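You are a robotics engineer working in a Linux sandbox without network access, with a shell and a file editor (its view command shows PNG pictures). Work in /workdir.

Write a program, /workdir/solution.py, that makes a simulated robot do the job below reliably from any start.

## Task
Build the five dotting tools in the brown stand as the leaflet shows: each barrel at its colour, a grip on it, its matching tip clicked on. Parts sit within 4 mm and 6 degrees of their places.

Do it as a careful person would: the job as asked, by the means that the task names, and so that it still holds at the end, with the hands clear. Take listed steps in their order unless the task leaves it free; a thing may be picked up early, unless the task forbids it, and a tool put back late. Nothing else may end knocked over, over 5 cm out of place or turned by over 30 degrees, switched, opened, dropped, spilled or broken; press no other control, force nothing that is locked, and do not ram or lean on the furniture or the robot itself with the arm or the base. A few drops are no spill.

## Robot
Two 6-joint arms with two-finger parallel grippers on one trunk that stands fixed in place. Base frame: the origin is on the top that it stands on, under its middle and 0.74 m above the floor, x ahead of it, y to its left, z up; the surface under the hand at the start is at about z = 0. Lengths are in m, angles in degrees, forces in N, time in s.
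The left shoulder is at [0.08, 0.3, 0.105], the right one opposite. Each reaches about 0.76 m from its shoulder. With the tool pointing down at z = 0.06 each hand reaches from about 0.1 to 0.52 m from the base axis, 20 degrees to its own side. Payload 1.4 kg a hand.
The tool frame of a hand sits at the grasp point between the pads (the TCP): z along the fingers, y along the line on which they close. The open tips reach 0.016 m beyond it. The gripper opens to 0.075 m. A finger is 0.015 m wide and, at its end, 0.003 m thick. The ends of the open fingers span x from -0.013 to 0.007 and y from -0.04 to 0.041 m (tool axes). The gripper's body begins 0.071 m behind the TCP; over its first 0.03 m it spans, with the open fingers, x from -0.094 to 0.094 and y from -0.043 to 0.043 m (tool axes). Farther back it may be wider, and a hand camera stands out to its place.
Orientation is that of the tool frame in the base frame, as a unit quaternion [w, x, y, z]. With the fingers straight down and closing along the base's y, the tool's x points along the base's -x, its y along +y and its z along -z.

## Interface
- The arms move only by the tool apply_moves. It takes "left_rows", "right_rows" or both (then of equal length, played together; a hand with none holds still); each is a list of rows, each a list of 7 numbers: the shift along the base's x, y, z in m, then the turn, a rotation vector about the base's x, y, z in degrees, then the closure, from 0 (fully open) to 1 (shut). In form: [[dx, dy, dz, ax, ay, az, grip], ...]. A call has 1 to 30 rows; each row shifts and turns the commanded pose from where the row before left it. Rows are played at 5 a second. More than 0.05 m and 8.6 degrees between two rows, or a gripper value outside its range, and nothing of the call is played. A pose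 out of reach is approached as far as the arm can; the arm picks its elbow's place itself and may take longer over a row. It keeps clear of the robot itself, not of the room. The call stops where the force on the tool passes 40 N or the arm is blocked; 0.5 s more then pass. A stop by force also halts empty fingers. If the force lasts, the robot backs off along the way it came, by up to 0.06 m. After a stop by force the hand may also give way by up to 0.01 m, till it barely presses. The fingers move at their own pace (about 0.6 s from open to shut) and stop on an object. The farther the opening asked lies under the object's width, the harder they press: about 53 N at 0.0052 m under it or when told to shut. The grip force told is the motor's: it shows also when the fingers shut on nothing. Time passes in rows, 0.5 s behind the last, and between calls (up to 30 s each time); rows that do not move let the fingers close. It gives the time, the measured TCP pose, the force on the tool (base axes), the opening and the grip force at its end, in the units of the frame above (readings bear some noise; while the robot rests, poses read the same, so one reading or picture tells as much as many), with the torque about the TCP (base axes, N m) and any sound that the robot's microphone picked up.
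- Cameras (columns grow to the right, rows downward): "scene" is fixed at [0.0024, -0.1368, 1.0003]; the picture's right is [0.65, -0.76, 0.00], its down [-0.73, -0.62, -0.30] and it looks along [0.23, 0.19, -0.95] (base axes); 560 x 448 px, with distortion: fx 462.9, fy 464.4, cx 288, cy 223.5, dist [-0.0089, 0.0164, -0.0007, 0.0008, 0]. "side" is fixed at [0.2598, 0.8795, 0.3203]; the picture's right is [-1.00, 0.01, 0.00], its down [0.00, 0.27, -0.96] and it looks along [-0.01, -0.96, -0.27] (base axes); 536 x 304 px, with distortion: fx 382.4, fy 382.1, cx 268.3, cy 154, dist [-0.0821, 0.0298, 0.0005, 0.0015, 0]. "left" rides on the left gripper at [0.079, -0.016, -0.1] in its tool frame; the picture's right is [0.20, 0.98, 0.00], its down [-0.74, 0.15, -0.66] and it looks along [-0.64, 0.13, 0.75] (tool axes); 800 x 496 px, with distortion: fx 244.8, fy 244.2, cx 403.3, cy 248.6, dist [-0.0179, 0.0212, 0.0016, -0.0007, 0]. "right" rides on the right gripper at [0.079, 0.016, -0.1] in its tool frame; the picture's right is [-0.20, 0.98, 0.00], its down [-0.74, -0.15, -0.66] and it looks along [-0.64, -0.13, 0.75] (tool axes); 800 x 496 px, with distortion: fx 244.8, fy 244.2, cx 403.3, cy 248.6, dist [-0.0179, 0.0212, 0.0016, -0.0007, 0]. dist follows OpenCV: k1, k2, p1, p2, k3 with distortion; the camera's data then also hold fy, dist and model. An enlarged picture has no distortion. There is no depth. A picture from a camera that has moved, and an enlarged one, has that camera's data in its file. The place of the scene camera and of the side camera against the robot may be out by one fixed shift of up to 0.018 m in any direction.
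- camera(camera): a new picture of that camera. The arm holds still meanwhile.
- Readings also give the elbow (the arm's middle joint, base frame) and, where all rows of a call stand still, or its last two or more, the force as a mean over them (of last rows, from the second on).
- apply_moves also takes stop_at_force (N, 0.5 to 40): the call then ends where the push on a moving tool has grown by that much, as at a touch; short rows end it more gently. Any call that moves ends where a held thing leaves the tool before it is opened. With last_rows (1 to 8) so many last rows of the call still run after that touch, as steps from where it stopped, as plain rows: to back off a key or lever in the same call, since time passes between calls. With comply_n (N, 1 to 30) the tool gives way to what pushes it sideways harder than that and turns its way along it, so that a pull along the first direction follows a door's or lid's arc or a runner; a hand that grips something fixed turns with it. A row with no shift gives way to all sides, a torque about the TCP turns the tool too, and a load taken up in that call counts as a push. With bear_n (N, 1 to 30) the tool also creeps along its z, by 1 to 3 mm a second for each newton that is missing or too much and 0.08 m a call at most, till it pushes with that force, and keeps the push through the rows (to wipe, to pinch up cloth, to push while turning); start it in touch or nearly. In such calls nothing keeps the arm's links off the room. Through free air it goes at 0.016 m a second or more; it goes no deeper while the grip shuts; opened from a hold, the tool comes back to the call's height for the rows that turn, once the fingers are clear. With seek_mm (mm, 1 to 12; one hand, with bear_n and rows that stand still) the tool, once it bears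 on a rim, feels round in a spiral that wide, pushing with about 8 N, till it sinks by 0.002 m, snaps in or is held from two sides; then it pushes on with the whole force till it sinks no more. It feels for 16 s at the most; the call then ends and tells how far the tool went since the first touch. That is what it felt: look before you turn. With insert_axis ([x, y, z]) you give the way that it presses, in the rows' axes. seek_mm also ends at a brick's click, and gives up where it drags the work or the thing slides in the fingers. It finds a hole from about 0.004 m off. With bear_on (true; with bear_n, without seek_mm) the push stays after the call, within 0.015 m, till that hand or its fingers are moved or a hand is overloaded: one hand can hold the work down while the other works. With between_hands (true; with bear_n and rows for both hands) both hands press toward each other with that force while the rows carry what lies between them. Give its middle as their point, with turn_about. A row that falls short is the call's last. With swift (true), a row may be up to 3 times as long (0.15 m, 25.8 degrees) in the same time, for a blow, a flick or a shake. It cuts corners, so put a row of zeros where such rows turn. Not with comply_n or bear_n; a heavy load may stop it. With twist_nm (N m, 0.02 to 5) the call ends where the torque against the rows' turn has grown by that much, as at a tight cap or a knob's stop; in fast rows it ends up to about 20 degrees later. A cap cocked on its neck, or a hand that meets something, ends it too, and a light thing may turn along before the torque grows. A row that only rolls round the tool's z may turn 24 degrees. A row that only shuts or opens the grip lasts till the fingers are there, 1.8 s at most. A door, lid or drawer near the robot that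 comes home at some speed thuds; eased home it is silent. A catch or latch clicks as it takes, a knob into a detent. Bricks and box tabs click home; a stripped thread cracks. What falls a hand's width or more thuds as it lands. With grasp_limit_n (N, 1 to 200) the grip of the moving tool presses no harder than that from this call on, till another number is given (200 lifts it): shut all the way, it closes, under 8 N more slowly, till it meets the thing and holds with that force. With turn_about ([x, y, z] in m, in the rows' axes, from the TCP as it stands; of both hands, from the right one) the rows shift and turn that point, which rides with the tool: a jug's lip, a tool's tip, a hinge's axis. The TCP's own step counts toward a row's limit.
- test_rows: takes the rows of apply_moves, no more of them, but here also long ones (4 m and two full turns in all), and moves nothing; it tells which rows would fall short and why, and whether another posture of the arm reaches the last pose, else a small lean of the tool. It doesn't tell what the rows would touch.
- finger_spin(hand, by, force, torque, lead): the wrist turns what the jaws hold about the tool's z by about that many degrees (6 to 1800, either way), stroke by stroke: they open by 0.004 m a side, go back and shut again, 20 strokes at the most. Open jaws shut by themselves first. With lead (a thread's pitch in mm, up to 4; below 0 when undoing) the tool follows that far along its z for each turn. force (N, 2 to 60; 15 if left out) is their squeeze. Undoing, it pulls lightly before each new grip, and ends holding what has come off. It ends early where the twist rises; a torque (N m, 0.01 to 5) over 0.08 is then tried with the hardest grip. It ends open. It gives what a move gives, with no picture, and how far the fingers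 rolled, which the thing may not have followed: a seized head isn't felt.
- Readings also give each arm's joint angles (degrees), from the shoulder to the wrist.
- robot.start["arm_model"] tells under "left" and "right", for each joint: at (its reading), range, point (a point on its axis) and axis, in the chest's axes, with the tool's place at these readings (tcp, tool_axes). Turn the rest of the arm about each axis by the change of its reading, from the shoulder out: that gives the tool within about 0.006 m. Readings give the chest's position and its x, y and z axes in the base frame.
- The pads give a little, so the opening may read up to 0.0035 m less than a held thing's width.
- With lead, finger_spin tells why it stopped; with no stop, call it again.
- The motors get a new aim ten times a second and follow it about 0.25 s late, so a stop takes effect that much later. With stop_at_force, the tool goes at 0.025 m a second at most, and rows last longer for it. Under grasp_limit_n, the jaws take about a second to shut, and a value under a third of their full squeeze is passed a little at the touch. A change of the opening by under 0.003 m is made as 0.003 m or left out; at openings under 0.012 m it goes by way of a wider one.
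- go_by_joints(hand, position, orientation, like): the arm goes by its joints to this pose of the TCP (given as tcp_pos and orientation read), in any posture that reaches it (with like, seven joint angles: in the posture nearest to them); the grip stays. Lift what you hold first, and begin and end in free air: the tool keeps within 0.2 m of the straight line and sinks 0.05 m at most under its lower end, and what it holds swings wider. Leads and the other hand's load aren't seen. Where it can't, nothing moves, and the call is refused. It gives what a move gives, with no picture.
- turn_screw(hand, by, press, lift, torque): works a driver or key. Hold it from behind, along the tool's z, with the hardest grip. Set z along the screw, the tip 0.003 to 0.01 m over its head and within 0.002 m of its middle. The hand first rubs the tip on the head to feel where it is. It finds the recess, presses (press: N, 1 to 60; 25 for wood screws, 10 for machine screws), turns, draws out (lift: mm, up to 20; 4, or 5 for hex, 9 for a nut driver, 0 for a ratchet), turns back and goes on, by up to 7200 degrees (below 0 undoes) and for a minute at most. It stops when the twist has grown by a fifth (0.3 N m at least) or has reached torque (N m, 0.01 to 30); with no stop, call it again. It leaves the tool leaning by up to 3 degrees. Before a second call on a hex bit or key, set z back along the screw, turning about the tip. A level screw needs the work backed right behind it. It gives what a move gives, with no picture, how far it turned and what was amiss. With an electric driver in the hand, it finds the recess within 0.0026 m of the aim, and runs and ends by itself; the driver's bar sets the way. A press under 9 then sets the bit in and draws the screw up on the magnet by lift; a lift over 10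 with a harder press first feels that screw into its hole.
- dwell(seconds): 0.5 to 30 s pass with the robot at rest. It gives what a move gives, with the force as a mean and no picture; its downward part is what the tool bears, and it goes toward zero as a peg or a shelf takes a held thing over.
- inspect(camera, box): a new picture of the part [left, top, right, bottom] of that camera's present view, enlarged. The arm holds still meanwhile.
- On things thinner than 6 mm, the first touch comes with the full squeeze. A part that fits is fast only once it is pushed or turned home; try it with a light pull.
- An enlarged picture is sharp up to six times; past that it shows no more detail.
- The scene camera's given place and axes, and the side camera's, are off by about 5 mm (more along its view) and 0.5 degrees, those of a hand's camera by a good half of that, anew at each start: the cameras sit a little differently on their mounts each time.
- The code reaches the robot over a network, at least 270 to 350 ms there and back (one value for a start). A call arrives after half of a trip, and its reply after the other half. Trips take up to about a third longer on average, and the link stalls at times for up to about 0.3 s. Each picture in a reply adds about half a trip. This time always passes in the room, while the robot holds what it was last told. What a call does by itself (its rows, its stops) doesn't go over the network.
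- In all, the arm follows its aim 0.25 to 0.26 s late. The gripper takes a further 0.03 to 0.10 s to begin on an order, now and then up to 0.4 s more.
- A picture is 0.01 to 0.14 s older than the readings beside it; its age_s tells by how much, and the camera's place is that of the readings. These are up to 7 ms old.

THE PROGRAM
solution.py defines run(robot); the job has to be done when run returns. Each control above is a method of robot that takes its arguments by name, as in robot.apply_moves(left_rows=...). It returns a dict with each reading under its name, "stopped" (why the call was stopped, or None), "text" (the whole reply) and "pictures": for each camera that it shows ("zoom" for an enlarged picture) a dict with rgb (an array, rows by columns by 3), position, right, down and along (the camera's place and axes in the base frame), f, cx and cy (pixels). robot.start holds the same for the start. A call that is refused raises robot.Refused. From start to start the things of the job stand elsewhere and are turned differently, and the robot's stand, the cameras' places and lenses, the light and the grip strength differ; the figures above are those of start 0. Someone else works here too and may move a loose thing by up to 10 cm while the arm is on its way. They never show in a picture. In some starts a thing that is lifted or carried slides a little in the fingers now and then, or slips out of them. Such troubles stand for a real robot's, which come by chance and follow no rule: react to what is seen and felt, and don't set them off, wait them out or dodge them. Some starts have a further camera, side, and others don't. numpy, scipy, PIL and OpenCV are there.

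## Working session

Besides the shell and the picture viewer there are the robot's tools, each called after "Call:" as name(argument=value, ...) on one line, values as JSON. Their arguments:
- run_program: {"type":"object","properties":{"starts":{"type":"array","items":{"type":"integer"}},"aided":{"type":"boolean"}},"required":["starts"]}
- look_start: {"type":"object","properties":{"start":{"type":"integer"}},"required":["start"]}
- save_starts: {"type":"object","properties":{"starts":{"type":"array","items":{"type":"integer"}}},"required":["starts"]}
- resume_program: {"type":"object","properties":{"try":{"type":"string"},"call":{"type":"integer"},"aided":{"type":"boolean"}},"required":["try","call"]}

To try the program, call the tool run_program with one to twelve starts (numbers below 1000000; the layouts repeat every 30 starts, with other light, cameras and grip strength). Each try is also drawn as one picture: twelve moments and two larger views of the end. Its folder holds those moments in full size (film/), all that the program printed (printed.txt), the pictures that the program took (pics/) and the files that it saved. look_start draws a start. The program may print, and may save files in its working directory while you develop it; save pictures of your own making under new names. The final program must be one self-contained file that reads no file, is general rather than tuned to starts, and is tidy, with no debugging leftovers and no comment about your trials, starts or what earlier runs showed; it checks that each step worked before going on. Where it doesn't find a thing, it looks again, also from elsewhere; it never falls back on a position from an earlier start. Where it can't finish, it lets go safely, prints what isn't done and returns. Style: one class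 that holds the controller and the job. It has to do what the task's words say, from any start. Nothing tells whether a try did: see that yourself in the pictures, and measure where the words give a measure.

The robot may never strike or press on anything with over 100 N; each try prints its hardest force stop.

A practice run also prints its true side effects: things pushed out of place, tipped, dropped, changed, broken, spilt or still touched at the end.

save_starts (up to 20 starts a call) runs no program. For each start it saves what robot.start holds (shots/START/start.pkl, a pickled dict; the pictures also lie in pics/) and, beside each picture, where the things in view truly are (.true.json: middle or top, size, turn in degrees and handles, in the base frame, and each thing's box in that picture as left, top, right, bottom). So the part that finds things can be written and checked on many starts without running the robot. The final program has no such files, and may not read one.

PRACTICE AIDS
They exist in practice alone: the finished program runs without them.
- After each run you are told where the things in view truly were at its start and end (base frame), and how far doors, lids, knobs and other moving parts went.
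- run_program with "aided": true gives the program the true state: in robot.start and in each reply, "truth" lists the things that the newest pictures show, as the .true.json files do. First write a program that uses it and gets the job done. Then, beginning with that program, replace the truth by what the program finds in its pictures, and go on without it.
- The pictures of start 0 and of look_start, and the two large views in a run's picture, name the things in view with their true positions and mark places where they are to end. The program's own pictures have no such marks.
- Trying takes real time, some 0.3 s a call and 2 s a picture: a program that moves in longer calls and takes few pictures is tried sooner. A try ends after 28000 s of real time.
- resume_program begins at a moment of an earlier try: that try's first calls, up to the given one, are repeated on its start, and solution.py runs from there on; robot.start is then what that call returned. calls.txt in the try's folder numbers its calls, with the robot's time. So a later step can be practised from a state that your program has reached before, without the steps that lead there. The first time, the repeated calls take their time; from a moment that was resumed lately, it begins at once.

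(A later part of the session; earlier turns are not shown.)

```bash
cd /workdir; cat src/30_motion.py src/40_calibrate.py
```

```text
    # ----- Keeping clear -----

    def spheres(self, hand, joints, opening, laden=False, as_read=False):
        """The centres (by posture) and radii of spheres for the hand, its load if laden, and last the arm's links."""
        arm = self.arms[hand]
        tools, points, axes = (self.forward if as_read else self.true_forward)(hand, joints)
        local = hand_spheres(opening, arm.mount[:3, 3])
        if laden and arm.held:
            load = part_spheres(arm.held.kind)
            local = np.vstack([local, np.column_stack([place(arm.in_hand, load[:, :3]), load[:, 3]])])
        before = LINK_SPHERES[:, 0].astype(int)
        spans = np.diff(points, axis=1)[:, before]
        links = points[:, before] + LINK_SPHERES[:, [1]] * spans + LINK_SPHERES[:, [2]] * np.cross(axes[:, [3]], spans)
        return np.concatenate([place(tools, local[:, :3]), links], 1), np.r_[local[:, 3], LINK_SPHERES[:, 3] * MM]

    def other_arm(self, hand):
        other = OTHER[hand]
        centres, radii = self.spheres(other, self.joints(other), self.opening(other), laden=True)
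        return centres[0], radii

    def room_distance(self, points, skip=()):
        """The distance from points to the table, the post, the walls, the board with what it bears, and the parts."""
        heights = points[..., 2]
        distances = [heights, np.hypot(points[..., 0], points[..., 1]) - np.interp(heights, POST_HEIGHTS, POST_RADII)]
        if self.stand:
            distances.append(box_distance(within(self.stand.pose, points), STAND_BOX))
            local = within(self.stand.pose if self.board is None else self.board, points)
            distances += [box_distance(local, box) for box in BOARD_BOXES] + [-box_distance(local, WITHIN_WALLS)]
            leaflet = (local - LEAFLET_FOOT) @ turn(LEAFLET_LEAN * LEFT)
            distances.append(box_distance(leaflet, LEAFLET_BOX))
        result = np.min(distances, axis=0)
        for part in self.parts:
            if not among(part, skip):
                near = np.abs(points - middle(part)).max(-1) < (0.11 if part.kind == "barrel" else 0.07)
                result[near] = np.minimum(result[near], part_distance(points[near], part) - 2 * MM)
        return result

    def own_clearance(self, hand, joints, opening):
        """How far the hand keeps from its own arm and base by the readings, which is what the robot goes by."""
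        centres, radii = self.spheres(hand, joints, opening, as_read=True)
        own = slice(-len(LINK_SPHERES))
        base = self.arms[hand].points[0] * (1, 1, 0)
        to_arm = np.linalg.norm(centres[:, own, None] - centres[:, None, UPPER_ARM], axis=-1) - radii[UPPER_ARM]
        distance = np.min([to_arm.min(-1), *(box_distance(centres[:, own] - base, box) for box in BASE_BOXES)], axis=0)
        return (distance - radii[own]).min(1) - 2 * MM - self.caution

    def clearance(self, hand, joints, opening, skip=(), arm_spheres=None, floor=None):
        """How far each posture keeps from the room, from the arm itself and from the other arm's spheres.

        With a floor, the hand is on its way: it and its load keep above that height too.
        """
        centres, radii = self.spheres(hand, joints, opening, laden=floor is not None)
        distance = self.room_distance(centres, [*skip, self.arms[hand].held])
        if arm_spheres:
            apart = (cdist(centres.reshape(-1, 3), arm_spheres[0]) - arm_spheres[1]).min(1)
            distance = np.minimum(distance, apart.reshape(distance.shape) - ARM_GAP - self.caution)
        if floor is not None:
            distance[:, :UPPER_ARM.start] = np.minimum(distance, centres[..., 2] - floor)[:, :UPPER_ARM.start]
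        return np.minimum((distance - radii).min(1), self.own_clearance(hand, joints, opening))

    def plan_path(self, hand, goal):
        """Postures that lead to the goal by straight moves of the joints, or None."""
        arm, start = self.arms[hand], self.joints(hand)
        others, opening = self.other_arm(hand), self.opening(hand)

        def clearance(joints):
            return self.clearance(hand, joints, opening, arm_spheres=others, floor=TRAVEL_FLOOR)

        ends = np.array([start, goal])
        at_ends = clearance(ends) - 2 * MM

        def free(joints):
            needed = (at_ends + 0.03 * cdist(joints * JOINT_WEIGHTS, ends * JOINT_WEIGHTS)).min(1)
            return clearance(joints) > np.minimum(needed, TRAVEL_GAP)

        def free_between(a, b):
            return free(np.linspace(a, b, 3 + int(np.linalg.norm((b - a) * JOINT_WEIGHTS) / 0.02))).all()

        if free_between(start, goal):
            return ends
        tools = self.forward(hand, ends)[0]
        moved = [shifted(tools, rise * UP - back * tools[:, :3, 2]) for rise in (0, 0.03, 0.06, 0.1, 0.15)
                 for back in (0, 0.04, 0.08)]
        raised, margins = self.inverse(hand, np.concatenate(moved[1:]))
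        mixed = start + self.random.uniform(size=(250, 6)) * (goal - start)
        mixed += self.random.normal(size=(250, 6)) * self.random.uniform(0.05, 0.5, (250, 1))
        nodes = np.vstack([raised[margins > 0], np.clip(mixed, *(arm.limits + (3 * DEG, -3 * DEG)).T)])
        nodes = np.vstack([ends, nodes[free(nodes)]])
        costs, checked = cdist(nodes * JOINT_WEIGHTS, nodes * JOINT_WEIGHTS) + 0.15, set()
        for _ in range(400):
            lengths, before = dijkstra(costs, indices=0, return_predecessors=True)
            if np.isinf(lengths[1]):
                break
            route = [1]
            while route[0]:
                route.insert(0, before[route[0]])
            for leg in set(zip(route, route[1:])) - checked:
                if not free_between(*nodes[list(leg)]):
                    costs[leg] = np.inf
                    break
                checked.add(leg)
            else:
                return nodes[route]
        return None

    # ----- Moving -----

    def play(self, hand, twists, **options):
        """Plays twists as rows. Returns why they were stopped, if they were."""
        arm = self.arms[hand]
        rows = [[*twist[:3].tolist(), *(twist[3:] / DEG).tolist(), arm.closure] for twist in twists]
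        for chunk in np.array_split(np.arange(len(rows)), -(-len(rows) // 30)):
            reply = self.robot.apply_moves(**{hand + "_rows": [rows[k] for k in chunk]}, **options)
            self.readings.update(reply)
            if arm.held:
                arm.held.clicked |= any(sound in (reply.get("heard") or "") for sound in ("snap", "click"))
                arm.held.pose = self.tool_pose(hand) @ arm.in_hand
                if not self.holds(hand):
                    raise RuntimeError(f"the {arm.held.colour} {arm.held.kind} slipped out of the fingers")
            if "would meet" in reply["text"]:
                self.caution += 5 * MM
                raise RuntimeError(f"the {hand} arm came too near the robot itself")
            if reply["stopped"]:
                return reply["stopped"]
        return None

    def set_opening(self, hand, opening, **options):
        closure = float(np.clip(1 - opening / FULL_OPENING, 0, 1))
        if closure != self.arms[hand].closure:
            self.arms[hand].closure = closure
            self.play(hand, np.zeros((1, 6)), **options)

    def twist_to(self, hand, target):
        """The twist that takes the tool to a true pose."""
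        return twist_between(self.read_pose(hand), self.forward(hand, self.reach(hand, target)[0])[0][0])

    def move_by(self, hand, twist, step=15 * MM, **options):
        count = int(1 + max(np.linalg.norm(twist[:3]) / step, np.linalg.norm(twist[3:]) / (4 * DEG)))
        return self.play(hand, np.tile(twist / count, (count, 1)), **options)

    def glide(self, hand, target, **options):
        """Moves the tool in a straight line to a true pose. Returns why it was stopped, if it was."""
        return self.move_by(hand, self.twist_to(hand, target), **options)

    def rise(self, hand, height, **options):
        """Moves the tool straight up, or down. Returns how far it went."""
        start = self.tool_pose(hand)
        self.glide(hand, shifted(start, height * UP), **options)
        return self.tool_pose(hand)[2, 3] - start[2, 3]

    def travel(self, hand, goal, make_way=True):
        """Takes the arm to a posture through free air; the other arm makes way if it has to."""
        if np.abs(goal - self.joints(hand)).max() < 0.7 * DEG:
            return
        if make_way:
            self.make_way(hand, goal)
        path = self.plan_path(hand, goal)
        if path is None and make_way:
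            self.rest(OTHER[hand])
            path = self.plan_path(hand, goal)
        if path is None:
            raise RuntimeError(f"the {hand} arm finds no free way")
        self.arms[hand].skew, twists = np.eye(4), []
        for start, end in zip(path, path[1:]):
            tools = self.forward(hand, np.linspace(start, end, 200))[0]
            shifts, turns = np.linalg.norm(twist_between(tools[:-1], tools[1:]).reshape(-1, 2, 3), axis=2).T
            covered = np.r_[0, np.cumsum(np.maximum(shifts / (32 * MM), turns / (7.8 * DEG)))]
            speeds = np.r_[0, 0.5, np.ones(int(covered[-1])), 0.5]
            shares = np.interp(np.cumsum(speeds) / speeds.sum() * covered[-1], covered, np.linspace(0, 1, 200))
            tools = self.forward(hand, start + np.outer(shares, end - start))[0]
            twists += list(twist_between(tools[:-1], tools[1:]))
        stopped = self.play(hand, twists)
        missed = twist_between(self.read_pose(hand), self.forward(hand, goal)[0][0])
        if stopped or np.linalg.norm(missed[:3]) > 20 * MM:
            raise RuntimeError(f"the {hand} arm did not get there: {stopped}")

    def make_way(self, hand, postures):
        """Sends the other arm to its rest if it is where this arm has to be."""
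        centres, radii = self.spheres(hand, postures, self.opening(hand), laden=True)
        others, other_radii = self.other_arm(hand)
        apart = (cdist(centres.reshape(-1, 3), others) - other_radii).min(1).reshape(-1, len(radii)) - radii
        if apart.min() < ARM_GAP + self.caution:
            self.rest(OTHER[hand])

    def rest(self, hand):
        goal = self.reach(hand, pose(heading(0, 30 * DEG), (0.33, 0.33 * SIDE[hand], 0.22)))[0][0]
        self.travel(hand, goal, make_way=False)

    def viewpoint(self, hand, points, cost, distances=(0.14, 0.22), hands=(), arm_spheres=None, skip=()):
        """The posture, the present one or another, from which the hand's camera sees the points at the least cost.

        The cost is a function of the tools' poses and of the directions from the points to the camera.
        """
        arm, count, uniform = self.arms[hand], 6000, self.random.uniform
        points = np.reshape(points, (-1, 3))
        target = points.mean(0)
        rotations = heading(uniform(-np.pi, np.pi, count), uniform(-30, 85, count) * DEG)
        looks = unit(np.column_stack([uniform(-0.45, 0, count), uniform(-0.7, 0.7, count), np.ones(count)]))
        reaches = arm.mount[:3, 3] + looks * uniform(*distances, (count, 1))
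        tools = pose(rotations, target - np.einsum("nij,nj->ni", rotations, reaches))
        joints, margins = self.reach(hand, tools, most_turn=10.5 * DEG)
        joints = np.vstack([self.joints(hand), joints[margins > 4 * DEG]])
        tools = np.concatenate([self.tool_pose(hand)[None], tools[margins > 4 * DEG]])
        cameras = tools @ arm.mount
        eyes = cameras[:, :3, 3]
        local = place(np.linalg.inv(cameras), points)
        pixels = local[..., :2] / np.maximum(local[..., 2:], MM) * arm.focal + arm.centre
        costs = cost(tools, unit(eyes - target)) + 0.3 * np.linalg.norm((joints - joints[0]) * JOINT_WEIGHTS, axis=1)
        costs += 2 * ((pixels < 12) | (pixels > arm.size - 12)).any(-1).mean(-1)
        costs += 3 * np.linalg.norm(eyes - target, axis=1)
        costs[0] -= 0.25
        best, least = None, np.inf
        for batch in np.array_split(np.argsort(costs), 1 + len(costs) // 60):
            if costs[batch[0]] > least:
                break
            clear = self.clearance(hand, joints[batch], self.opening(hand), (), arm_spheres, TRAVEL_FLOOR - 15 * MM)
            for k in batch[clear > np.where(batch == 0, 4 * MM, 8 * MM)]:
                if costs[k] < least:
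                    sights = self.sight_clearance(eyes[k], points, [(tools[k], self.opening(hand)), *hands], skip)
                    total = costs[k] + 3 * np.clip(1 - sights / MM, 0, 1).mean()
                    best, least = (joints[k], total) if total < least else (best, least)
        return best

    # ----- The stand and the calibration -----

    def look_down(self, hand, points, border, distances=(0.2, 0.26)):
        """A picture from above of the points and so much around them, if the arm can take one."""
        goal = self.viewpoint(hand, points, lambda tools, eyes: 4 * (1 - eyes[:, 2]), distances, skip=self.parts)
        if goal is None:
            return None
        self.travel(hand, goal)
        return self.photograph(hand, points, border)

    @staticmethod
    def row_of_dots(view):
        """The stand's pose and its holes by colour, if the picture shows five dots of the five colours in a row."""
        dots = []
        for colour in COLOURS:
            for pixels in blobs(membership(view, colour) > 0.5, 25):
                centre, radius = cv2.minEnclosingCircle(np.float32(on_level(view, pixels, STAND_TOP)[:, :2] / MM))
                if abs(radius * MM - DOT_RADIUS) < 2.5 * MM:
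                    dots.append((colour, np.array([*centre, 0]) * MM + STAND_TOP * UP))
        for (_, first), (_, last) in permutations(dots, 2):
            along, length = unit(last - first), np.linalg.norm(last - first)
            row = [colour for spot in np.linspace(first, last, 5) for colour, dot in dots
                   if np.linalg.norm(dot - spot) < 5 * MM]
            if along[1] > 0 and sorted(row) == sorted(COLOURS) and abs(length / HOLE_SPACING - 4) < 0.4:
                axes = np.column_stack([np.cross(along, UP), along, UP])
                holes = {colour: (k - 2) * HOLE_SPACING * LEFT for k, colour in enumerate(row)}
                return Record(kind="stand", holes=holes, pose=pose(axes, (first + last) / 2 - axes @ (DOT_OFFSET * AHEAD)))
        return None

    def find_stand(self):
        """Looks for the stand from one place after another."""
        for x, y in STAND_SPOTS:
            for hand in sorted(self.arms, key=lambda hand: bool(self.arms[hand].held)):
                points = np.column_stack(grid([x - 0.04, x + 0.04], y + np.linspace(-0.2, 0.2, 5), [STAND_TOP]))
                view = self.look_down(hand, points, 0.04, (0.22, 0.3))
                stand = view and self.row_of_dots(view)
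                if stand:
                    return stand, view
        raise RuntimeError("the stand was not found")

    def calibrate_camera(self, hand):
        """Finds how the camera sits on the hand from its picture of the fingers."""
        arm = self.arms[hand]
        tips = np.array([(0, side * self.opening(hand) / 2, FINGER_END / 2) for side in (-1, 1)])
        view = self.photograph(hand, place(self.tool_pose(hand), tips), 14 * MM)
        arm.read_mount = np.linalg.inv(self.read_pose(hand)) @ view.read
        view.pose, view.spread = arm.read_mount, spread(ERROR_SIZES[-6], ERROR_SIZES[-1])
        fingers = Record(kind="fingers", pose=np.eye(4), opening=self.opening(hand))
        if self.fit([view], [fingers], [FIXED], 7 * MM).min() < 0.7:
            return False
        arm.mount = view.pose
        arm.errors[MOUNT_ERRORS] = twist_between(arm.read_mount, arm.mount)
        slots = arm.slots[MOUNT_ERRORS]
        self.covariance[np.ix_(slots, slots)] = view.doubt + spread(0.4 * MM, 0.1 * DEG)
        return True

    def sight_stand(self, hand, azimuth, pitch):
        """Moves the hand to about this heading and measures where its camera is against the stand."""
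        points = place(self.stand.pose, [hole + offset for hole in self.stand.holes.values()
                                         for offset in (DOT_OFFSET, 0)])

        def cost(tools, eyes):
            off = np.linalg.norm(turn_vector(tools[:, :3, :3] @ heading(azimuth, pitch).T), axis=1)
            return 6 * off + 20 * np.maximum(0.4 - eyes[:, 2], 0)

        goal = self.viewpoint(hand, points, cost, (0.15, 0.22))
        if goal is None:
            return None
        self.travel(hand, goal)
        camera, terms, _ = self.camera_model(hand, self.joints(hand))
        terms = carry(self.stand.pose[:3, 3] - camera[:3, 3])[:3] @ terms
        reach = np.clip(2.5 * np.sqrt(np.trace(terms @ self.covariance @ terms.T)), 8 * MM, 45 * MM)
        view = self.photograph(hand, points, 8 * MM + reach / 2)
        for search in (reach, 4 * MM):
            view.spread = spread(30 * MM, 10 * DEG) if search < reach else 4 * view.spread
            support = self.fit([view], [self.stand], [FIXED], search).min()
        view.on_stand = np.linalg.inv(self.stand.pose) @ view.pose
        return view if support > 0.75 else None

    def calibrate(self):
        """Learns the arms' errors, and the stand's place, from pictures of the stand from all sides."""
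        for hand in self.arms:
            for y in (0.4, 0.25, 0.5, 0.15):
                if self.calibrate_camera(hand):
                    break
                self.look_down(hand, np.array([0.25, y * SIDE[hand], 0]), 0)
            else:
                raise RuntimeError(f"the {hand} camera does not show its fingers")
        self.stand = self.find_stand()[0]
        stiffness, first_stand = np.linalg.inv(self.covariance), self.stand.pose
        expected, views = np.concatenate([arm.errors for arm in self.arms.values()]), []
        for hand in self.arms:
            for azimuth, pitch in CALIBRATION_HEADINGS:
                view = self.sight_stand(hand, -SIDE[hand] * azimuth * DEG, pitch * DEG)
                views += [view] if view else []
                for _ in range(3):
                    strayed = np.r_[np.concatenate([arm.errors for arm in self.arms.values()]) - expected,
                                    twist_between(first_stand, self.stand.pose)]
                    information, pull = stiffness.copy(), -stiffness @ strayed
                    for view in views:
                        camera, terms, noise = self.camera_model(view.hand, view.joints)
                        weighted = terms.T @ np.linalg.inv(noise + view.doubt)
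                        information += weighted @ terms
                        pull += weighted @ twist_between(camera, self.stand.pose @ view.on_stand)
                    self.covariance = np.linalg.inv(information)
                    change = self.covariance @ pull
                    self.stand.pose = twisted(self.stand.pose, change[-6:])
                    for arm in self.arms.values():
                        arm.errors += change[arm.slots]
                        arm.mount = twisted(arm.read_mount, arm.errors[MOUNT_ERRORS])
            if sum(view.hand == hand for view in views) < 3:
                raise RuntimeError(f"the {hand} arm could not be calibrated")
        self.board, self.last_seen = self.stand.pose, self.stand.pose[:3, 3]
```

```bash
cd /workdir; cat src/50_parts.py src/60_plan.py
```

```text
    # ----- Finding the parts -----

    def level_at(self, point):
        """The height of what a loose part would rest on there, and the distance to the edge of that."""
        for frame, box in ((self.stand.pose, STAND_BOX), (self.board, BOARD_BOXES[0])):
            outside = box_distance(within(frame, point)[:2], box[:, :2])
            if outside < 0:
                return frame[2, 3] + box[1, 2], -outside
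        return self.board[2, 3] - STAND_TOP, outside

    def guesses(self, view, kind, colour, pixels):
        """The ways of resting that would best give a patch of the picture."""
        patch = cv2.convexHull(np.float32(pixels))
        centre = (pixels.min(0) + pixels.max(0)) / 2
        level = self.level_at(on_level(view, centre, self.stand.pose[2, 3] + 7 * MM))[0]
        if level < self.stand.pose[2, 3] - 5 * MM:
            level = self.level_at(on_level(view, centre, BOARD_TOP + 7 * MM))[0]
        length = PROFILES[kind][-1, 0]
        bore = enclosed(pixels) if kind == "grip" else []
        if len(bore) > 0.06 * len(pixels):
            foot = on_level(view, bore.mean(0), level + length) - length * UP
            return [new_part(kind, colour, UP, foot)]
        stances = [(UP, length / 2)] + [(unit(flat - LYING_SLOPES[kind] * UP), height)
                                        for flat in circle(72 if kind == "barrel" else 24)
                                        for height in LYING_HEIGHTS[kind]]
        rated = []
        for axis, height in stances:
            part = new_part(kind, colour, axis, on_level(view, centre, level + height) - length / 2 * axis)
            shape = silhouette(view, part)
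            drift = np.float32(centre - (shape.min(0) + shape.max(0))[0] / 2)
            part.pose[:3, 3] = on_level(view, centre + drift, level + height) - length / 2 * axis
            shape += drift
            shared = cv2.intersectConvexConvex(shape, patch)[0]
            rated.append((shared / (cv2.contourArea(shape) + cv2.contourArea(patch) - shared), part))
        chosen = []
        for overlap, part in sorted(rated, key=lambda pair: -pair[0]):
            alike = [part.pose[:3, 2] @ other.pose[:3, 2] for other in chosen]
            if overlap > 0.45 and len(chosen) < 3 and all((abs(a) if kind == "grip" else a) < 0.8 for a in alike):
                chosen.append(part)
        return chosen

    def measure(self, part, view, reach):
        """Fits a resting part to a picture. Returns the share of its outline that the picture bears out."""
        on_edge = self.level_at(middle(part))[1] < 8 * MM + PROFILES[part.kind][-1, 0] / 2
        lean = 0.3 if abs(part.pose[2, 2]) > 0.99 else 8 if on_edge else 2
        lever = carry(part.pose[:3, 3] - middle(part))
        doubt = spread(MM * np.array([8, 8, 4 if on_edge or part.kind == "barrel" else 1.2]), DEG * np.array([lean, lean, 15]))
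        view.spread = FIXED
        return self.fit([view], [part], [lever @ doubt @ lever.T], reach)[0, 0]

    def settle(self, part):
        """Sets a part that was seen a little over or under the table's, the board's or the stand's top down on it."""
        gaps = self.board[2, 3] - STAND_TOP + np.array([0, BOARD_TOP, STAND_TOP]) - part_points(part)[:, 2].min()
        gap = min(gaps, key=abs)
        part.pose = shifted(part.pose, gap * (abs(gap) < 5 * MM) * UP)

    def detect(self, view):
        """Brings what is known of the loose parts up to date with a picture."""
        known = [part for part in self.parts if self.is_loose(part)]
        self.parts = [part for part in self.parts if not self.is_loose(part)]
        taken = [(part.kind, part.colour) for part in self.parts if part.kind != "grip"]
        found = [Record(**vars(part)) for part in known if self.share_in_view(view, part, 0) > 0.7]
        for colour in ("white", *COLOURS):
            if colour in ("blue", "purple", "green"):
                widen_membership(view, colour)
            kinds = [kind for kind in PROFILES if (kind == "grip") == (colour == "white") and (kind, colour) not in taken]
            for pixels in patches(view, colour):
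                spot = within(self.stand.pose, on_level(view, pixels.mean(0), self.stand.pose[2, 3])) - DOT_OFFSET
                if all(np.linalg.norm(spot - hole) > (11 if name == colour else 4) * MM
                       for name, hole in self.stand.holes.items()):
                    found += [part for kind in kinds for part in self.guesses(view, kind, colour, pixels)]
        found = [part for part in found if box_distance(within(self.board, middle(part)), WORK_AREA) < 0
                 and unit(view.pose[:3, 3] - middle(part))[2] > 0.15]
        for part in found:
            part.quality = self.measure(part, view, 5 * MM) * min(1, self.share_in_view(view, part, 0) / 0.7)
        shown = []
        for part in sorted(found, key=lambda part: -part.quality):
            centre = project(view, middle(part))
            covered = [cv2.pointPolygonTest(silhouette(view, other), centre, False) > 0 for other in shown + self.parts]
            least = LEAST_QUALITY[part.kind] - 0.15 * any(same_place(part, other) for other in known)
            if part.quality > least and not any(covered + [same(part, other) for other in shown]):
                self.settle(part)
                shown.append(part)
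        self.parts += shown
        for part in known:
            twin = next((other for other in shown if same(part, other)), None)
            if twin:
                self.forget(twin)
                if twin.quality > part.quality - 0.15 or not same_place(part, twin):
                    part.pose, part.quality = twin.pose, twin.quality
            if twin or self.share_in_view(view, part, 8 * MM) < 0.9:
                self.parts.append(part)

    def share_in_view(self, view, part, margin):
        """The share of a part's outline that lies so far inside the picture and clear of what might hide it."""
        eye = view.pose[:3, 3]
        points = place(part.pose, np.vstack([edge[0] for edge in part_outline(part, eye)]))
        pixels, border = project(view, points), 3 + margin * view.focal / np.linalg.norm(middle(part) - eye)
        inside = ((pixels > border) & (pixels < view.size - border)).all(1)
        return np.mean(inside & (self.sight_clearance(eye, points, view.hands, [part]) > max(margin / 2, 0.6 * MM)))

    def is_loose(self, part):
        return not part.seat and not among(part, [arm.held for arm in self.arms.values()])

    def loose_parts(self, kind, colour):
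        return [part for part in self.parts
                if self.is_loose(part) and part.kind == kind and part.colour in (colour, "white")]

    def forget(self, part):
        self.parts = [other for other in self.parts if other is not part]

    def lose(self, part):
        """Gives up what is known of a part, except where to look for it."""
        self.forget(part)
        self.last_seen, self.part_missing = middle(part), True

    def scan(self, spot, radius=0.1):
        """Looks for parts around a spot with the nearer hand that is free."""
        points = spot * (1, 1, 0) + BOARD_TOP * UP + radius * circle(6)
        for hand in sorted(self.arms, key=lambda hand: -SIDE[hand] * (spot[1] - 0.02)):
            if not self.arms[hand].held:
                self.set_opening(hand, FULL_OPENING)
                view = self.look_down(hand, points, 35 * MM)
                if view:
                    return self.detect(view)

    def search(self, kind, colour, near):
        """The loose parts that can serve; if none is known, looks near a point and then everywhere."""
        spots = place(self.board, np.pad(SEARCH_SPOTS, ((0, 0), (0, 1))))
        spots = [near, *sorted(spots, key=lambda spot: np.linalg.norm(spot - near))]
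        for spot in spots:
            if self.loose_parts(kind, colour):
                break
            self.scan(spot + np.r_[self.random.uniform(-0.02, 0.02, 2), 0])
        return self.loose_parts(kind, colour)

    # ----- Choosing how to hold a part -----

    def built(self, kind, colour):
        """The part of this kind that has been set on the tool of this colour, or None."""
        return next((part for part in self.parts if (part.kind, part.seat) == (kind, colour)), None)

    def tool_parts(self, colour):
        return [part for part in self.parts if part.seat == colour]

    def seat_pose(self, kind, colour):
        """Where a part of this kind is to end in the tool of this colour."""
        height = SEAT_HEIGHTS[kind] - ENTRY_DEPTHS["barrel"]
        return self.stand.pose @ pose(np.eye(3), self.stand.holes[colour] + height * UP)

    def cheapest(self, hand, ways, costs, opening, skip, slack=0):
        """The cost and the index of the best of the tool's ways (columns), each given from its end backward.

        With slack, a way that was chosen before still passes when it has become a little tighter.
        """
        joints, margins = self.reach(hand, ways)
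        joints, margins = joints.reshape(len(ways), -1, 6), margins.reshape(len(ways), -1).min(0)
        bends = (joints[0] - self.arms[hand].at)[:, 4:] ** 2 @ (0.5, 0.1)
        reachable = margins > (3 - 2 * slack) * DEG
        costs = costs + bends + np.where(reachable, np.maximum(1.2 - margins / (12 * DEG), 0) ** 2, np.inf)
        best = np.inf, None
        for batch in np.array_split(np.argsort(costs), 1 + len(costs) // 6):
            if len(batch) and costs[batch[0]] < best[0]:
                clear = self.clearance(hand, joints[:, batch].reshape(-1, 6), opening, skip)
                clear = clear.reshape(len(ways), -1).min(0) / MM
                totals = costs[batch] + np.where(clear > -1.5 * slack, np.maximum(1 - clear / 2, 0) ** 2, np.inf)
                best = min(best, (totals.min(), batch[totals.argmin()]), key=lambda choice: choice[0])
        return best

    def best_take(self, hand, part, grasp, near=None):
        """The cost of taking a resting part with a grasp, the part's frame, and the grasp spun about its axis."""
        origin, axis = part.pose[:3, 3], part.pose[:3, 2]
        frames = [pose_along(axis, origin)]
        if part.kind == "grip":
            frames.append(pose_along(-axis, origin + PROFILES["grip"][-1, 0] * axis))
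        options = [(frame, spun) for frame in frames for spun in SPINS @ grasp.pose
                   if abs((frame @ spun)[2, 1]) < 0.55 and (frame @ spun)[2, 2] < -0.4]
        if not options:
            return np.inf, None
        tools = np.array([frame @ spun for frame, spun in options])
        eyes = (shifted(tools, 20 * MM * UP) @ self.arms[hand].mount)[:, :3, 3]
        marks = place(part.pose, np.outer((0.2, 0.5, 0.8), PROFILES[part.kind][-1, 0] * UP))
        costs = 4 * abs(tools[:, 2, 1]) + 2 * np.mean(self.sight_clearance(eyes, marks, (), [part]) < 3 * MM, axis=1)
        if near is not None:
            costs += 2 * np.linalg.norm(twist_between(near, tools)[:, 3:], axis=1)
        slack = grasp.tight + (near is not None)
        cost, best = self.cheapest(hand, way_down(tools), costs, grasp.opening, [part], slack)
        return cost, None if best is None else options[best]

    def best_seating(self, hand, kind, colour, grasp, slack=0):
        """The cost of seating a part that is held with this grasp, and the tool's pose then."""
        tools = self.seat_pose(kind, colour) @ SPINS @ grasp.pose
        cost, best = self.cheapest(hand, way_down(tools), 0, grasp.opening, self.tool_parts(colour), slack)
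        return cost, None if best is None else tools[best]

    def plan_take(self, part, choices, colour=None):
        """The best way to take a part with one of these grasps, to its seat on a tool if a colour is given; or None."""
        best = Record(cost=np.inf)
        for grasp in choices:
            for hand in self.arms if grasp.cost < best.cost else ():
                across = SIDE[hand] * (middle(part)[1] - self.stand.pose[1, 3]) < 0
                cost = grasp.cost + across + self.best_take(hand, part, grasp)[0]
                if colour and cost < best.cost:
                    cost += self.best_seating(hand, part.kind, colour, grasp)[0]
                if cost < best.cost:
                    best = Record(cost=cost, hand=hand, part=part, grasp=grasp, direct=bool(colour))
        return best if best.cost < np.inf else None

    def plan_laying(self, hand, colour=None):
        """The tool's pose for laying the held part on a clear spot, if it can be, one that it can be seated from."""
        part, held = self.arms[hand].held, np.linalg.inv(self.arms[hand].in_hand)
        shallower = new_grasp(part.kind, shifted(held, -3 * MM * held[:3, 2]))
        length = PROFILES[part.kind][-1, 0]
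        stances = [(unit(flat - LYING_SLOPES[part.kind] * UP), LYING_HEIGHTS[part.kind][0]) for flat in circle(12)]
        stances.sort(key=lambda stance: -stance[0][0])
        stances += [(UP, length / 2)] if part.kind != "barrel" else []
        x, y = grid(MM * np.array([-70, -30, 10, 50]), MM * np.r_[-330:-150:40, -80:81:80, 170:350:40])
        spots = place(self.board, np.column_stack([x, y, 0 * x + BOARD_TOP - STAND_TOP]))
        handy = self.stand.pose[:3, 3] + 0.19 * SIDE[hand] * LEFT
        fallback = None
        for spot in sorted(spots, key=lambda spot: np.linalg.norm(spot - handy)):
            for axis, height in stances:
                laid = new_part(part.kind, part.colour, axis, spot + height * UP - length / 2 * axis)
                if self.room_distance(part_points(laid) * (1, 1, 0) + 27 * MM * UP, [part]).min() > 17 * MM:
                    take = self.best_take(hand, laid, shallower)[1]
                    if take:
                        tool = take[0] @ shifted(take[1], 3 * MM * take[1][:3, 2])
                        fallback = tool if fallback is None else fallback
                        if not colour or self.plan_take(laid, grasps(part.kind, for_seating=True), colour):
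                            return tool
        return fallback

    def wrist_give(self, hand, tools, force):
        """The twists by which the soft wrist gives way at these poses of the tool to a force on the fingers' ends."""
        tools, points, axes = self.true_forward(hand, self.reach(hand, tools)[0])
        points, axes = points[:, 3:], axes[:, 3:]
        angles = WRIST_COMPLIANCE * np.cross(axes, place(tools, [10 * MM * UP]) - points) @ force
        motions = np.concatenate([np.cross(axes, tools[:, None, :3, 3] - points), axes], -1)
        return np.einsum("nj,njk->nk", angles, motions)

    def plan_press(self, part):
        """The hand and its way, from the end backward, to a hold from above with the wrist in line with the push."""
        upright = pose(np.eye(3), place(part.pose, HOLDS[part.kind].press_height * MM * UP))
        ways = np.array([np.concatenate([upright @ SPINS @ grasp_at(pitch + 20 * DEG * out, -25 * MM * out, 30 * MM * out)
                                         for pitch in PRESS_PITCHES]) for out in (0, 0.3, 0.65, 1)])
        choices = []
        for hand in self.arms:
            bends = np.linalg.norm(self.wrist_give(hand, ways[0], 10 * UP)[:, 3:], axis=1)
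            cost, best = self.cheapest(hand, ways, bends / DEG, open_width(part.kind), self.tool_parts(part.seat))
            choices += [] if best is None else [(cost, hand, ways[:, best])]
        if not choices:
            raise RuntimeError(f"no hand can get at the {part.seat} tool from above")
        return min(choices, key=lambda choice: choice[0])[1:]
```

```bash
cd /workdir; cat src/70_handle.py
```

```text
    # ----- Taking a part and laying it down -----

    def holds(self, hand):
        """Whether the shut fingers have something between them."""
        return self.opening(hand) > 3.5 * MM

    def held_spread(self, hand, slide):
        """How far a held part may be from where it is thought to be: it cannot move toward a finger."""
        tool = self.tool_pose(hand)
        lever = carry(self.arms[hand].held.pose[:3, 3] - place(tool, 10 * MM * UP))
        return lever @ spread((slide, 0.5 * MM, slide), DEG * np.array([0.7, 5, 0.7]), tool[:3, :3]) @ lever.T

    def close_on(self, hand, part, width):
        """Shuts the fingers on a part that is so wide between them, which brings it square to their middle."""
        self.set_opening(hand, 0)
        if not -4 * MM < self.opening(hand) - width < 3.5 * MM:
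            self.lose(part)
            raise RuntimeError(f"the fingers did not get hold of the {part.colour} {part.kind}")
        in_hand = np.linalg.inv(self.tool_pose(hand)) @ part.pose
        if width < LENGTHS[part.kind]:
            height, axis = within(in_hand, 10 * MM * UP)[2], unit(in_hand[:3, 2] * (1, 0, 1))
            in_hand = pose_along(axis, place(in_hand, height * UP) * (1, 0, 1) - height * axis)
        self.arms[hand].held, self.arms[hand].in_hand, part.pose = part, in_hand, self.tool_pose(hand) @ in_hand

    def let_go(self, hand, away=None):
        """Opens the fingers a little and takes them to a pose, or straight up."""
        arm = self.arms[hand]
        part, arm.held = arm.held, None
        self.set_opening(hand, new_grasp(part.kind, np.linalg.inv(arm.in_hand)).opening)
        self.glide(hand, shifted(self.tool_pose(hand), HOVER * UP) if away is None else away)

    def take(self, plan):
        """Picks a part up, looking at it and its neighbours on the way down and at it in the fingers.

        Returns False, with the hand still empty, if the part turns out not to lie as the plan has it.
        """
        hand, part, arm = plan.hand, plan.part, self.arms[plan.hand]
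        self.set_opening(hand, plan.grasp.opening)
        hover = shifted(np.matmul(*self.best_take(hand, part, plan.grasp)[1]), HOVER * UP)
        self.travel(hand, self.reach(hand, hover)[0][0])
        self.last_seen = middle(part)
        self.detect(self.photograph(hand, part_points(part), 30 * MM))
        if not among(part, self.parts):
            self.scan(self.last_seen)
            return False
        take = self.best_take(hand, part, plan.grasp, hover)[1]
        if not take or np.linalg.norm(middle(part) - self.last_seen) > 20 * MM:
            return False
        part.pose, grasp = take
        change = twist_between(hover, shifted(part.pose @ grasp, HOVER * UP))
        if np.linalg.norm(change * (1, 1, 0, 0.03, 0.03, 0.03)) > 7 * MM:
            self.glide(hand, shifted(part.pose @ grasp, HOVER * UP))
        self.glide(hand, shifted(part.pose @ grasp, 20 * MM * UP), stop_at_force=15)
        view = self.photograph(hand, part_points(part), 10 * MM)
        if self.share_in_view(view, part, 0) > 0.3 and self.measure(part, view, 6 * MM) < 0.45:
            self.lose(part)
            raise RuntimeError(f"the {part.colour} {part.kind} is not where it was")
        part.pose = pose_along(part.pose[:3, 2], part.pose[:3, 3])
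        for _ in range(2):
            self.glide(hand, part.pose @ grasp, step=8 * MM, stop_at_force=12)
            if np.linalg.norm((self.tool_pose(hand) - part.pose @ grasp)[:3, 3]) < 1.2 * MM:
                break
        self.close_on(hand, part, plan.grasp.width)
        self.rise(hand, HOVER)
        view = self.photograph(hand, part_points(part), 10 * MM)
        view.spread = FIXED
        self.fit([view], [part], [self.held_spread(hand, 2 * MM)], 6 * MM)
        arm.in_hand = np.linalg.inv(self.tool_pose(hand)) @ part.pose
        return True

    def lay_down(self, hand, colour=None):
        """Lays the held part on the board, if it can be, so that it can be taken to its seat on a tool."""
        part, tool = self.arms[hand].held, self.plan_laying(hand, colour)
        if tool is None:
            raise RuntimeError(f"there is no room to lay the {part.colour} {part.kind} down")
        self.travel(hand, self.reach(hand, shifted(tool, HOVER * UP))[0][0])
        self.glide(hand, shifted(tool, 12 * MM * UP))
        self.glide(hand, tool, step=4 * MM, stop_at_force=10)
        self.let_go(hand)
        part.quality = 0

    # ----- Looking at a seat -----

    def move_stand(self, new):
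        """Follows the stand, which slides on the board, with all that it bears."""
        moved = twist_between(self.stand.pose, new) * (1, 1, 0, 0, 0, 1)
        change = twisted(self.stand.pose, moved) @ np.linalg.inv(self.stand.pose)
        for thing in (self.stand, *(part for part in self.parts if part.seat)):
            thing.pose = change @ thing.pose

    def find_stand_again(self):
        stand, view = self.find_stand()
        self.move_stand(stand.pose)
        view.spread = FIXED
        stand.pose = self.stand.pose
        if self.fit([view], [stand], [spread(MM * np.array([4, 4, 1]), DEG * np.array([0.3, 0.3, 2]))], 6 * MM) > 0.5:
            self.move_stand(stand.pose)

    def watch(self, hand, kind, colour, other_tools):
        """Takes a hand to where its camera sees a seat, crosswise to the other's view and clear of its poses."""
        other = OTHER[hand]
        entry = place(self.seat_pose(kind, colour), ENTRY_DEPTHS[kind] * UP)
        points = entry + np.outer(MM * np.array([0.5, 60, 115] if kind == "barrel" else [-45, -4, 3, 22]), UP)
        across = unit(((other_tools[0] @ self.arms[other].mount)[:3, 3] - entry) * (1, 1, 0))
        centres, radii = self.spheres(other, self.reach(other, other_tools)[0], open_width(kind))

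        def cost(tools, eyes):
            tried = sum(3 * np.exp((eyes @ sight - 1) / 0.04) for sight in self.poor_sights)
            return 4 * (unit(eyes * (1, 1, 0)) @ across) ** 2 + 4 * (eyes[:, 2] - 0.25) ** 2 + tried

        self.set_opening(hand, FULL_OPENING)
        goal = self.viewpoint(hand, points, cost, (0.12, 0.2), [(other_tools[0], self.opening(other))],
                              (centres.reshape(-1, 3), np.tile(radii, len(other_tools))),
                              [*self.tool_parts(colour), self.arms[other].held])
        if goal is None:
            raise RuntimeError(f"the {hand} camera finds no place to watch the {colour} tool from")
        self.travel(hand, goal, make_way=False)

    def go_to_seat(self, hand, kind, colour, way):
        """Brings a hand to the beginning of its way to a seat, given from the end backward, and the other to watch."""
        self.make_way(hand, self.reach(hand, way)[0])
        self.travel(hand, self.reach(hand, way[-1])[0][0])
        self.watch(OTHER[hand], kind, colour, way)

    def centre_on_seat(self, part):
        seat = self.seat_pose(part.kind, part.seat)
        height = min(part.height, within(seat, part.pose[:3, 3])[2])
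        part.pose = shifted(seat, np.clip(height, 0, ENTRY_DEPTHS[part.kind]) * UP)

    def compare(self, hand, part, colour, doubt, reach):
        """Measures a part and what takes it with both cameras. Returns the seat, or None if they were not made out.

        The hand's own camera is taken as right, so that its moves can go by the result. What the other one turns out
        to be off by is kept as its skew till its arm moves on. The doubt of a seated part is against what takes it.
        """
        seated = [other for other in self.parts if other.seat and other is not self.arms[hand].held]
        for other in seated:
            self.centre_on_seat(other)
        seat = self.seat_pose(part.kind, colour)
        entry = place(seat, ENTRY_DEPTHS[part.kind] * UP)
        if part.kind == "barrel":
            taker, taker_doubt = self.stand, spread((reach / 2, reach / 2, MM), DEG * np.array([0.3, 0.3, 1]))
            points = entry + np.array([DOT_OFFSET, -DOT_OFFSET / 2])
        else:
            taker = self.built("barrel", colour)
            lever = carry(taker.pose[:3, 3] - entry)
            taker_doubt = lever @ spread((reach / 2, reach / 2, MM), 0.7 * DEG) @ lever.T
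            points = entry - np.outer((0, 45 * MM), UP)
        together = np.eye(12)
        together[:6, 6:] = among(part, seated) * carry(part.pose[:3, 3] - taker.pose[:3, 3])
        points = np.vstack([points, part_points(part)])
        views = [self.photograph(name, points, 6 * MM + reach) for name in (hand, OTHER[hand])]
        watcher, expected = self.arms[OTHER[hand]], views[1].pose
        views[0].spread, views[1].spread = FIXED, views[1].spread + spread(2.5 * MM, 0.4 * DEG)
        views[1].pose = expected @ watcher.skew
        riders = [other for other in seated if not among(other, (part, taker))]
        taker_before, part_before = taker.pose, part.pose
        support = self.fit(views, [part, taker], [together @ block_diag(doubt, taker_doubt) @ together.T], reach, riders)
        change = taker.pose @ np.linalg.inv(taker_before)
        for thing in (taker, *riders):
            thing.pose = np.linalg.inv(change) @ thing.pose
        self.report(change @ seat, part, support)
        self.seat_missing = support[1, 1] < 0.35 or support[:, 1].max() < 0.45
        in_both = among(part, seated) or (support[:, 0] > (0.2, 0.35)).all()
        if self.seat_missing or not in_both or support[:, 0].max() < 0.58:
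            part.pose = part_before
            self.poor_sights.append(unit(views[1].pose[:3, 3] - entry))
            return None
        watcher.skew = np.linalg.inv(expected) @ views[1].pose
        measured, shift = part.pose, place(change, entry) - entry
        self.move_stand(change @ self.stand.pose if taker is self.stand else shifted(self.stand.pose, shift))
        part.pose = measured
        return change @ seat

    def report(self, seat, part, support):
        pass

    def look_at_held(self, hand, colour, reaches):
        """Measures the held part against its seat, looking farther afield if need be. Returns the seat."""
        arm = self.arms[hand]
        for reach in reaches:
            seat = self.compare(hand, arm.held, colour, self.held_spread(hand, reach / 2), reach)
            if seat is not None:
                arm.in_hand = np.linalg.inv(self.tool_pose(hand)) @ arm.held.pose
                return seat
        raise RuntimeError(f"the {arm.held.kind} and its seat on the {colour} tool were not made out")

    def look_at_seated(self, hand, part):
        """Measures a part that has been let go on its seat. Returns the seat, or None if the part is not on it."""
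        for reach in (6 * MM, 14 * MM):
            doubt = spread((0.6 * MM, 0.6 * MM, reach / 2), 6 * DEG if part.kind == "tip" else DEG)
            seat = self.compare(hand, part, part.seat, doubt, reach)
            if seat is not None:
                off = within(seat, part.pose[:3, 3])
                part.height = off[2]
                return seat if np.hypot(*off[:2]) < 3 * MM and -5 * MM < off[2] < ENTRY_DEPTHS[part.kind] + MM else None
        return None

    # ----- Seating a part -----

    def aim(self, hand, seat, height):
        """The tool's pose that puts the held part upright on the seat's axis, so high above the seat."""
        part = self.arms[hand].held
        righted = turn(np.cross(part.pose[:3, 2], seat[:3, 2])) @ part.pose[:3, :3]
        return pose(righted, place(seat, height * UP)) @ np.linalg.inv(self.arms[hand].in_hand)

    def line_up(self, hand, colour, seat):
        """Brings the held part to just above what takes it. Returns its height over the seat."""
        part = self.arms[hand].held
        wanted = ENTRY_DEPTHS[part.kind] + 2 * MM
        for leeway in np.linspace(1, 2, 8):
            self.glide(hand, self.aim(hand, seat, wanted))
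            seat = self.look_at_held(hand, colour, (3 * MM, 8 * MM))
            off, tilt = within(seat, part.pose[:3, 3]), np.linalg.norm(np.cross(part.pose[:3, 2], seat[:3, 2]))
            if max(np.hypot(*off[:2]) / ENTRY_TOLERANCES[part.kind], abs(off[2] - wanted) / (2 * MM), tilt / DEG) < leeway:
                return off[2]
        raise RuntimeError(f"the {part.kind} could not be lined up with the {colour} tool")

    def feel_in(self, hand, colour):
        """Rubs the held part, which bears lightly on its rim, in circles till it is in. Returns its height, or None."""
        part = self.arms[hand].held
        inside = ENTRY_DEPTHS[part.kind] - (1.2 if part.kind == "tip" else 3) * MM
        for radius in (0, 1.5 * MM, 3 * MM):
            if radius:
                loop = np.vstack([0 * UP, radius * circle(8), radius * AHEAD, 0 * UP])
                self.play(hand, np.pad(np.diff(loop, axis=0), ((0, 0), (0, 3))))
            off = within(self.look_at_held(hand, colour, (4 * MM, 8 * MM)), part.pose[:3, 3])
            if np.hypot(*off[:2]) < 2.5 * MM and off[2] < inside:
                return off[2]
        return None

    def enter(self, hand, colour):
        """Gets the held part started in or on what takes it. Returns its height over the seat.

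        A tip needs a push for that, and then sticks: in doubt it is let go, as lifting it would draw the barrel out.
        """
        part = self.arms[hand].held
        for _ in range(3):
            height = self.line_up(hand, colour, self.look_at_held(hand, colour, (6 * MM, 14 * MM)))
            depth = height - ENTRY_DEPTHS[part.kind] + 5 * MM
            self.rise(hand, -depth, step=3 * MM)
            if part.kind == "tip":
                part.seat, give = colour, self.wrist_give(hand, self.tool_pose(hand), TIP_START_FORCE * UP)[0]
                self.move_by(hand, -give, step=8 * MM)
                try:
                    height = self.feel_in(hand, colour)
                finally:
                    self.move_by(hand, give, step=8 * MM)
            else:
                height = self.feel_in(hand, colour)
            if height is not None:
                part.seat = colour
                return height
            part.seat = None
            self.rise(hand, depth + 5 * MM)
        raise RuntimeError(f"the {part.kind} does not go onto the {colour} tool")

    def seat_part(self, hand, colour):
        """Carries the held part to its seat, slides it as far as it goes lightly, and lets go."""
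        part = self.arms[hand].held
        grasp = new_grasp(part.kind, np.linalg.inv(self.arms[hand].in_hand))
        seated = self.best_seating(hand, part.kind, colour, grasp, slack=1)[1]
        if seated is None:
            return self.lay_down(hand, colour)
        entry = ENTRY_DEPTHS[part.kind]
        over = [shifted(seated, (entry + more) * UP) for more in (2 * MM, 18 * MM)]
        self.go_to_seat(hand, part.kind, colour, np.array([over[0], *way_down(seated), over[1]]))
        height = self.enter(hand, colour)
        for _ in range(0 if part.kind == "tip" else 5):
            depth = min(height, 14 * MM)
            went = -self.rise(hand, -depth, step=5 * MM, stop_at_force=10)
            height -= went
            if height < 2 * MM or went < depth / 2:
                break
        if part.kind == "barrel":
            self.draw_stand_back(hand, colour)
        self.let_go(hand)
        self.check(hand, part)

    def draw_stand_back(self, hand, colour):
        """Undoes, by the held barrel that stands in it, the few millimetres that the stand has been rubbed along."""
        back = place(self.board - self.stand.pose, self.stand.holes[colour]) * (1, 1, 0)
        if 1.5 * MM < np.linalg.norm(back) < 12 * MM:
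            self.glide(hand, shifted(self.tool_pose(hand), back + MM * unit(back) + MM * UP), step=2 * MM)

    def check(self, hand, part):
        """Makes sure that a part is on its seat; if it is not made out, the other hand looks from elsewhere."""
        if self.look_at_seated(hand, part) is None:
            self.watch(OTHER[hand], part.kind, part.seat, self.tool_pose(hand)[None])
            if self.look_at_seated(hand, part) is None:
                if not self.seat_missing:
                    self.lose(part)
                raise RuntimeError(f"the {part.kind} is not seen on the {part.seat} tool")

    def press(self, hand, seat):
        """Pushes the held part down in steps that keep it upright, till it clicks or the force is full; eases off."""
        part = self.arms[hand].held
        height = within(seat, part.pose[:3, 3])[2]
        self.glide(hand, self.aim(hand, seat, height), step=3 * MM)
        strain = np.r_[height * UP, 0, 0, 0]
        for _ in range(25):
            twist = self.twist_to(hand, self.aim(hand, seat, within(seat, part.pose[:3, 3])[2] - 3.5 * MM))
            stopped = self.move_by(hand, twist, step=3 * MM)
            strain += twist
            if stopped or part.clicked or self.readings[hand + "_wrist_force"][2] > HOLDS[part.kind].force:
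                break
        if not stopped:
            self.move_by(hand, -strain, step=8 * MM)

    def press_home(self, part):
        """Takes a part that is not yet home on its seat from above, and presses it down."""
        hand, way = self.plan_press(part)
        expected = place(part.pose, HOLDS[part.kind].press_height * MM * UP)
        self.set_opening(hand, open_width(part.kind))
        self.go_to_seat(hand, part.kind, part.seat, way)
        self.check(hand, part)
        if self.is_done(part.kind, part.seat):
            return
        way = shifted(way, place(part.pose, HOLDS[part.kind].press_height * MM * UP) - expected)
        self.glide(hand, way[1])
        self.glide(hand, way[0], step=5 * MM)
        self.close_on(hand, part, HOLDS[part.kind].width * MM)
        self.press(hand, self.look_at_held(hand, part.seat, (4 * MM, 8 * MM)))
        self.let_go(hand, way[-1])
        self.check(hand, part)
```

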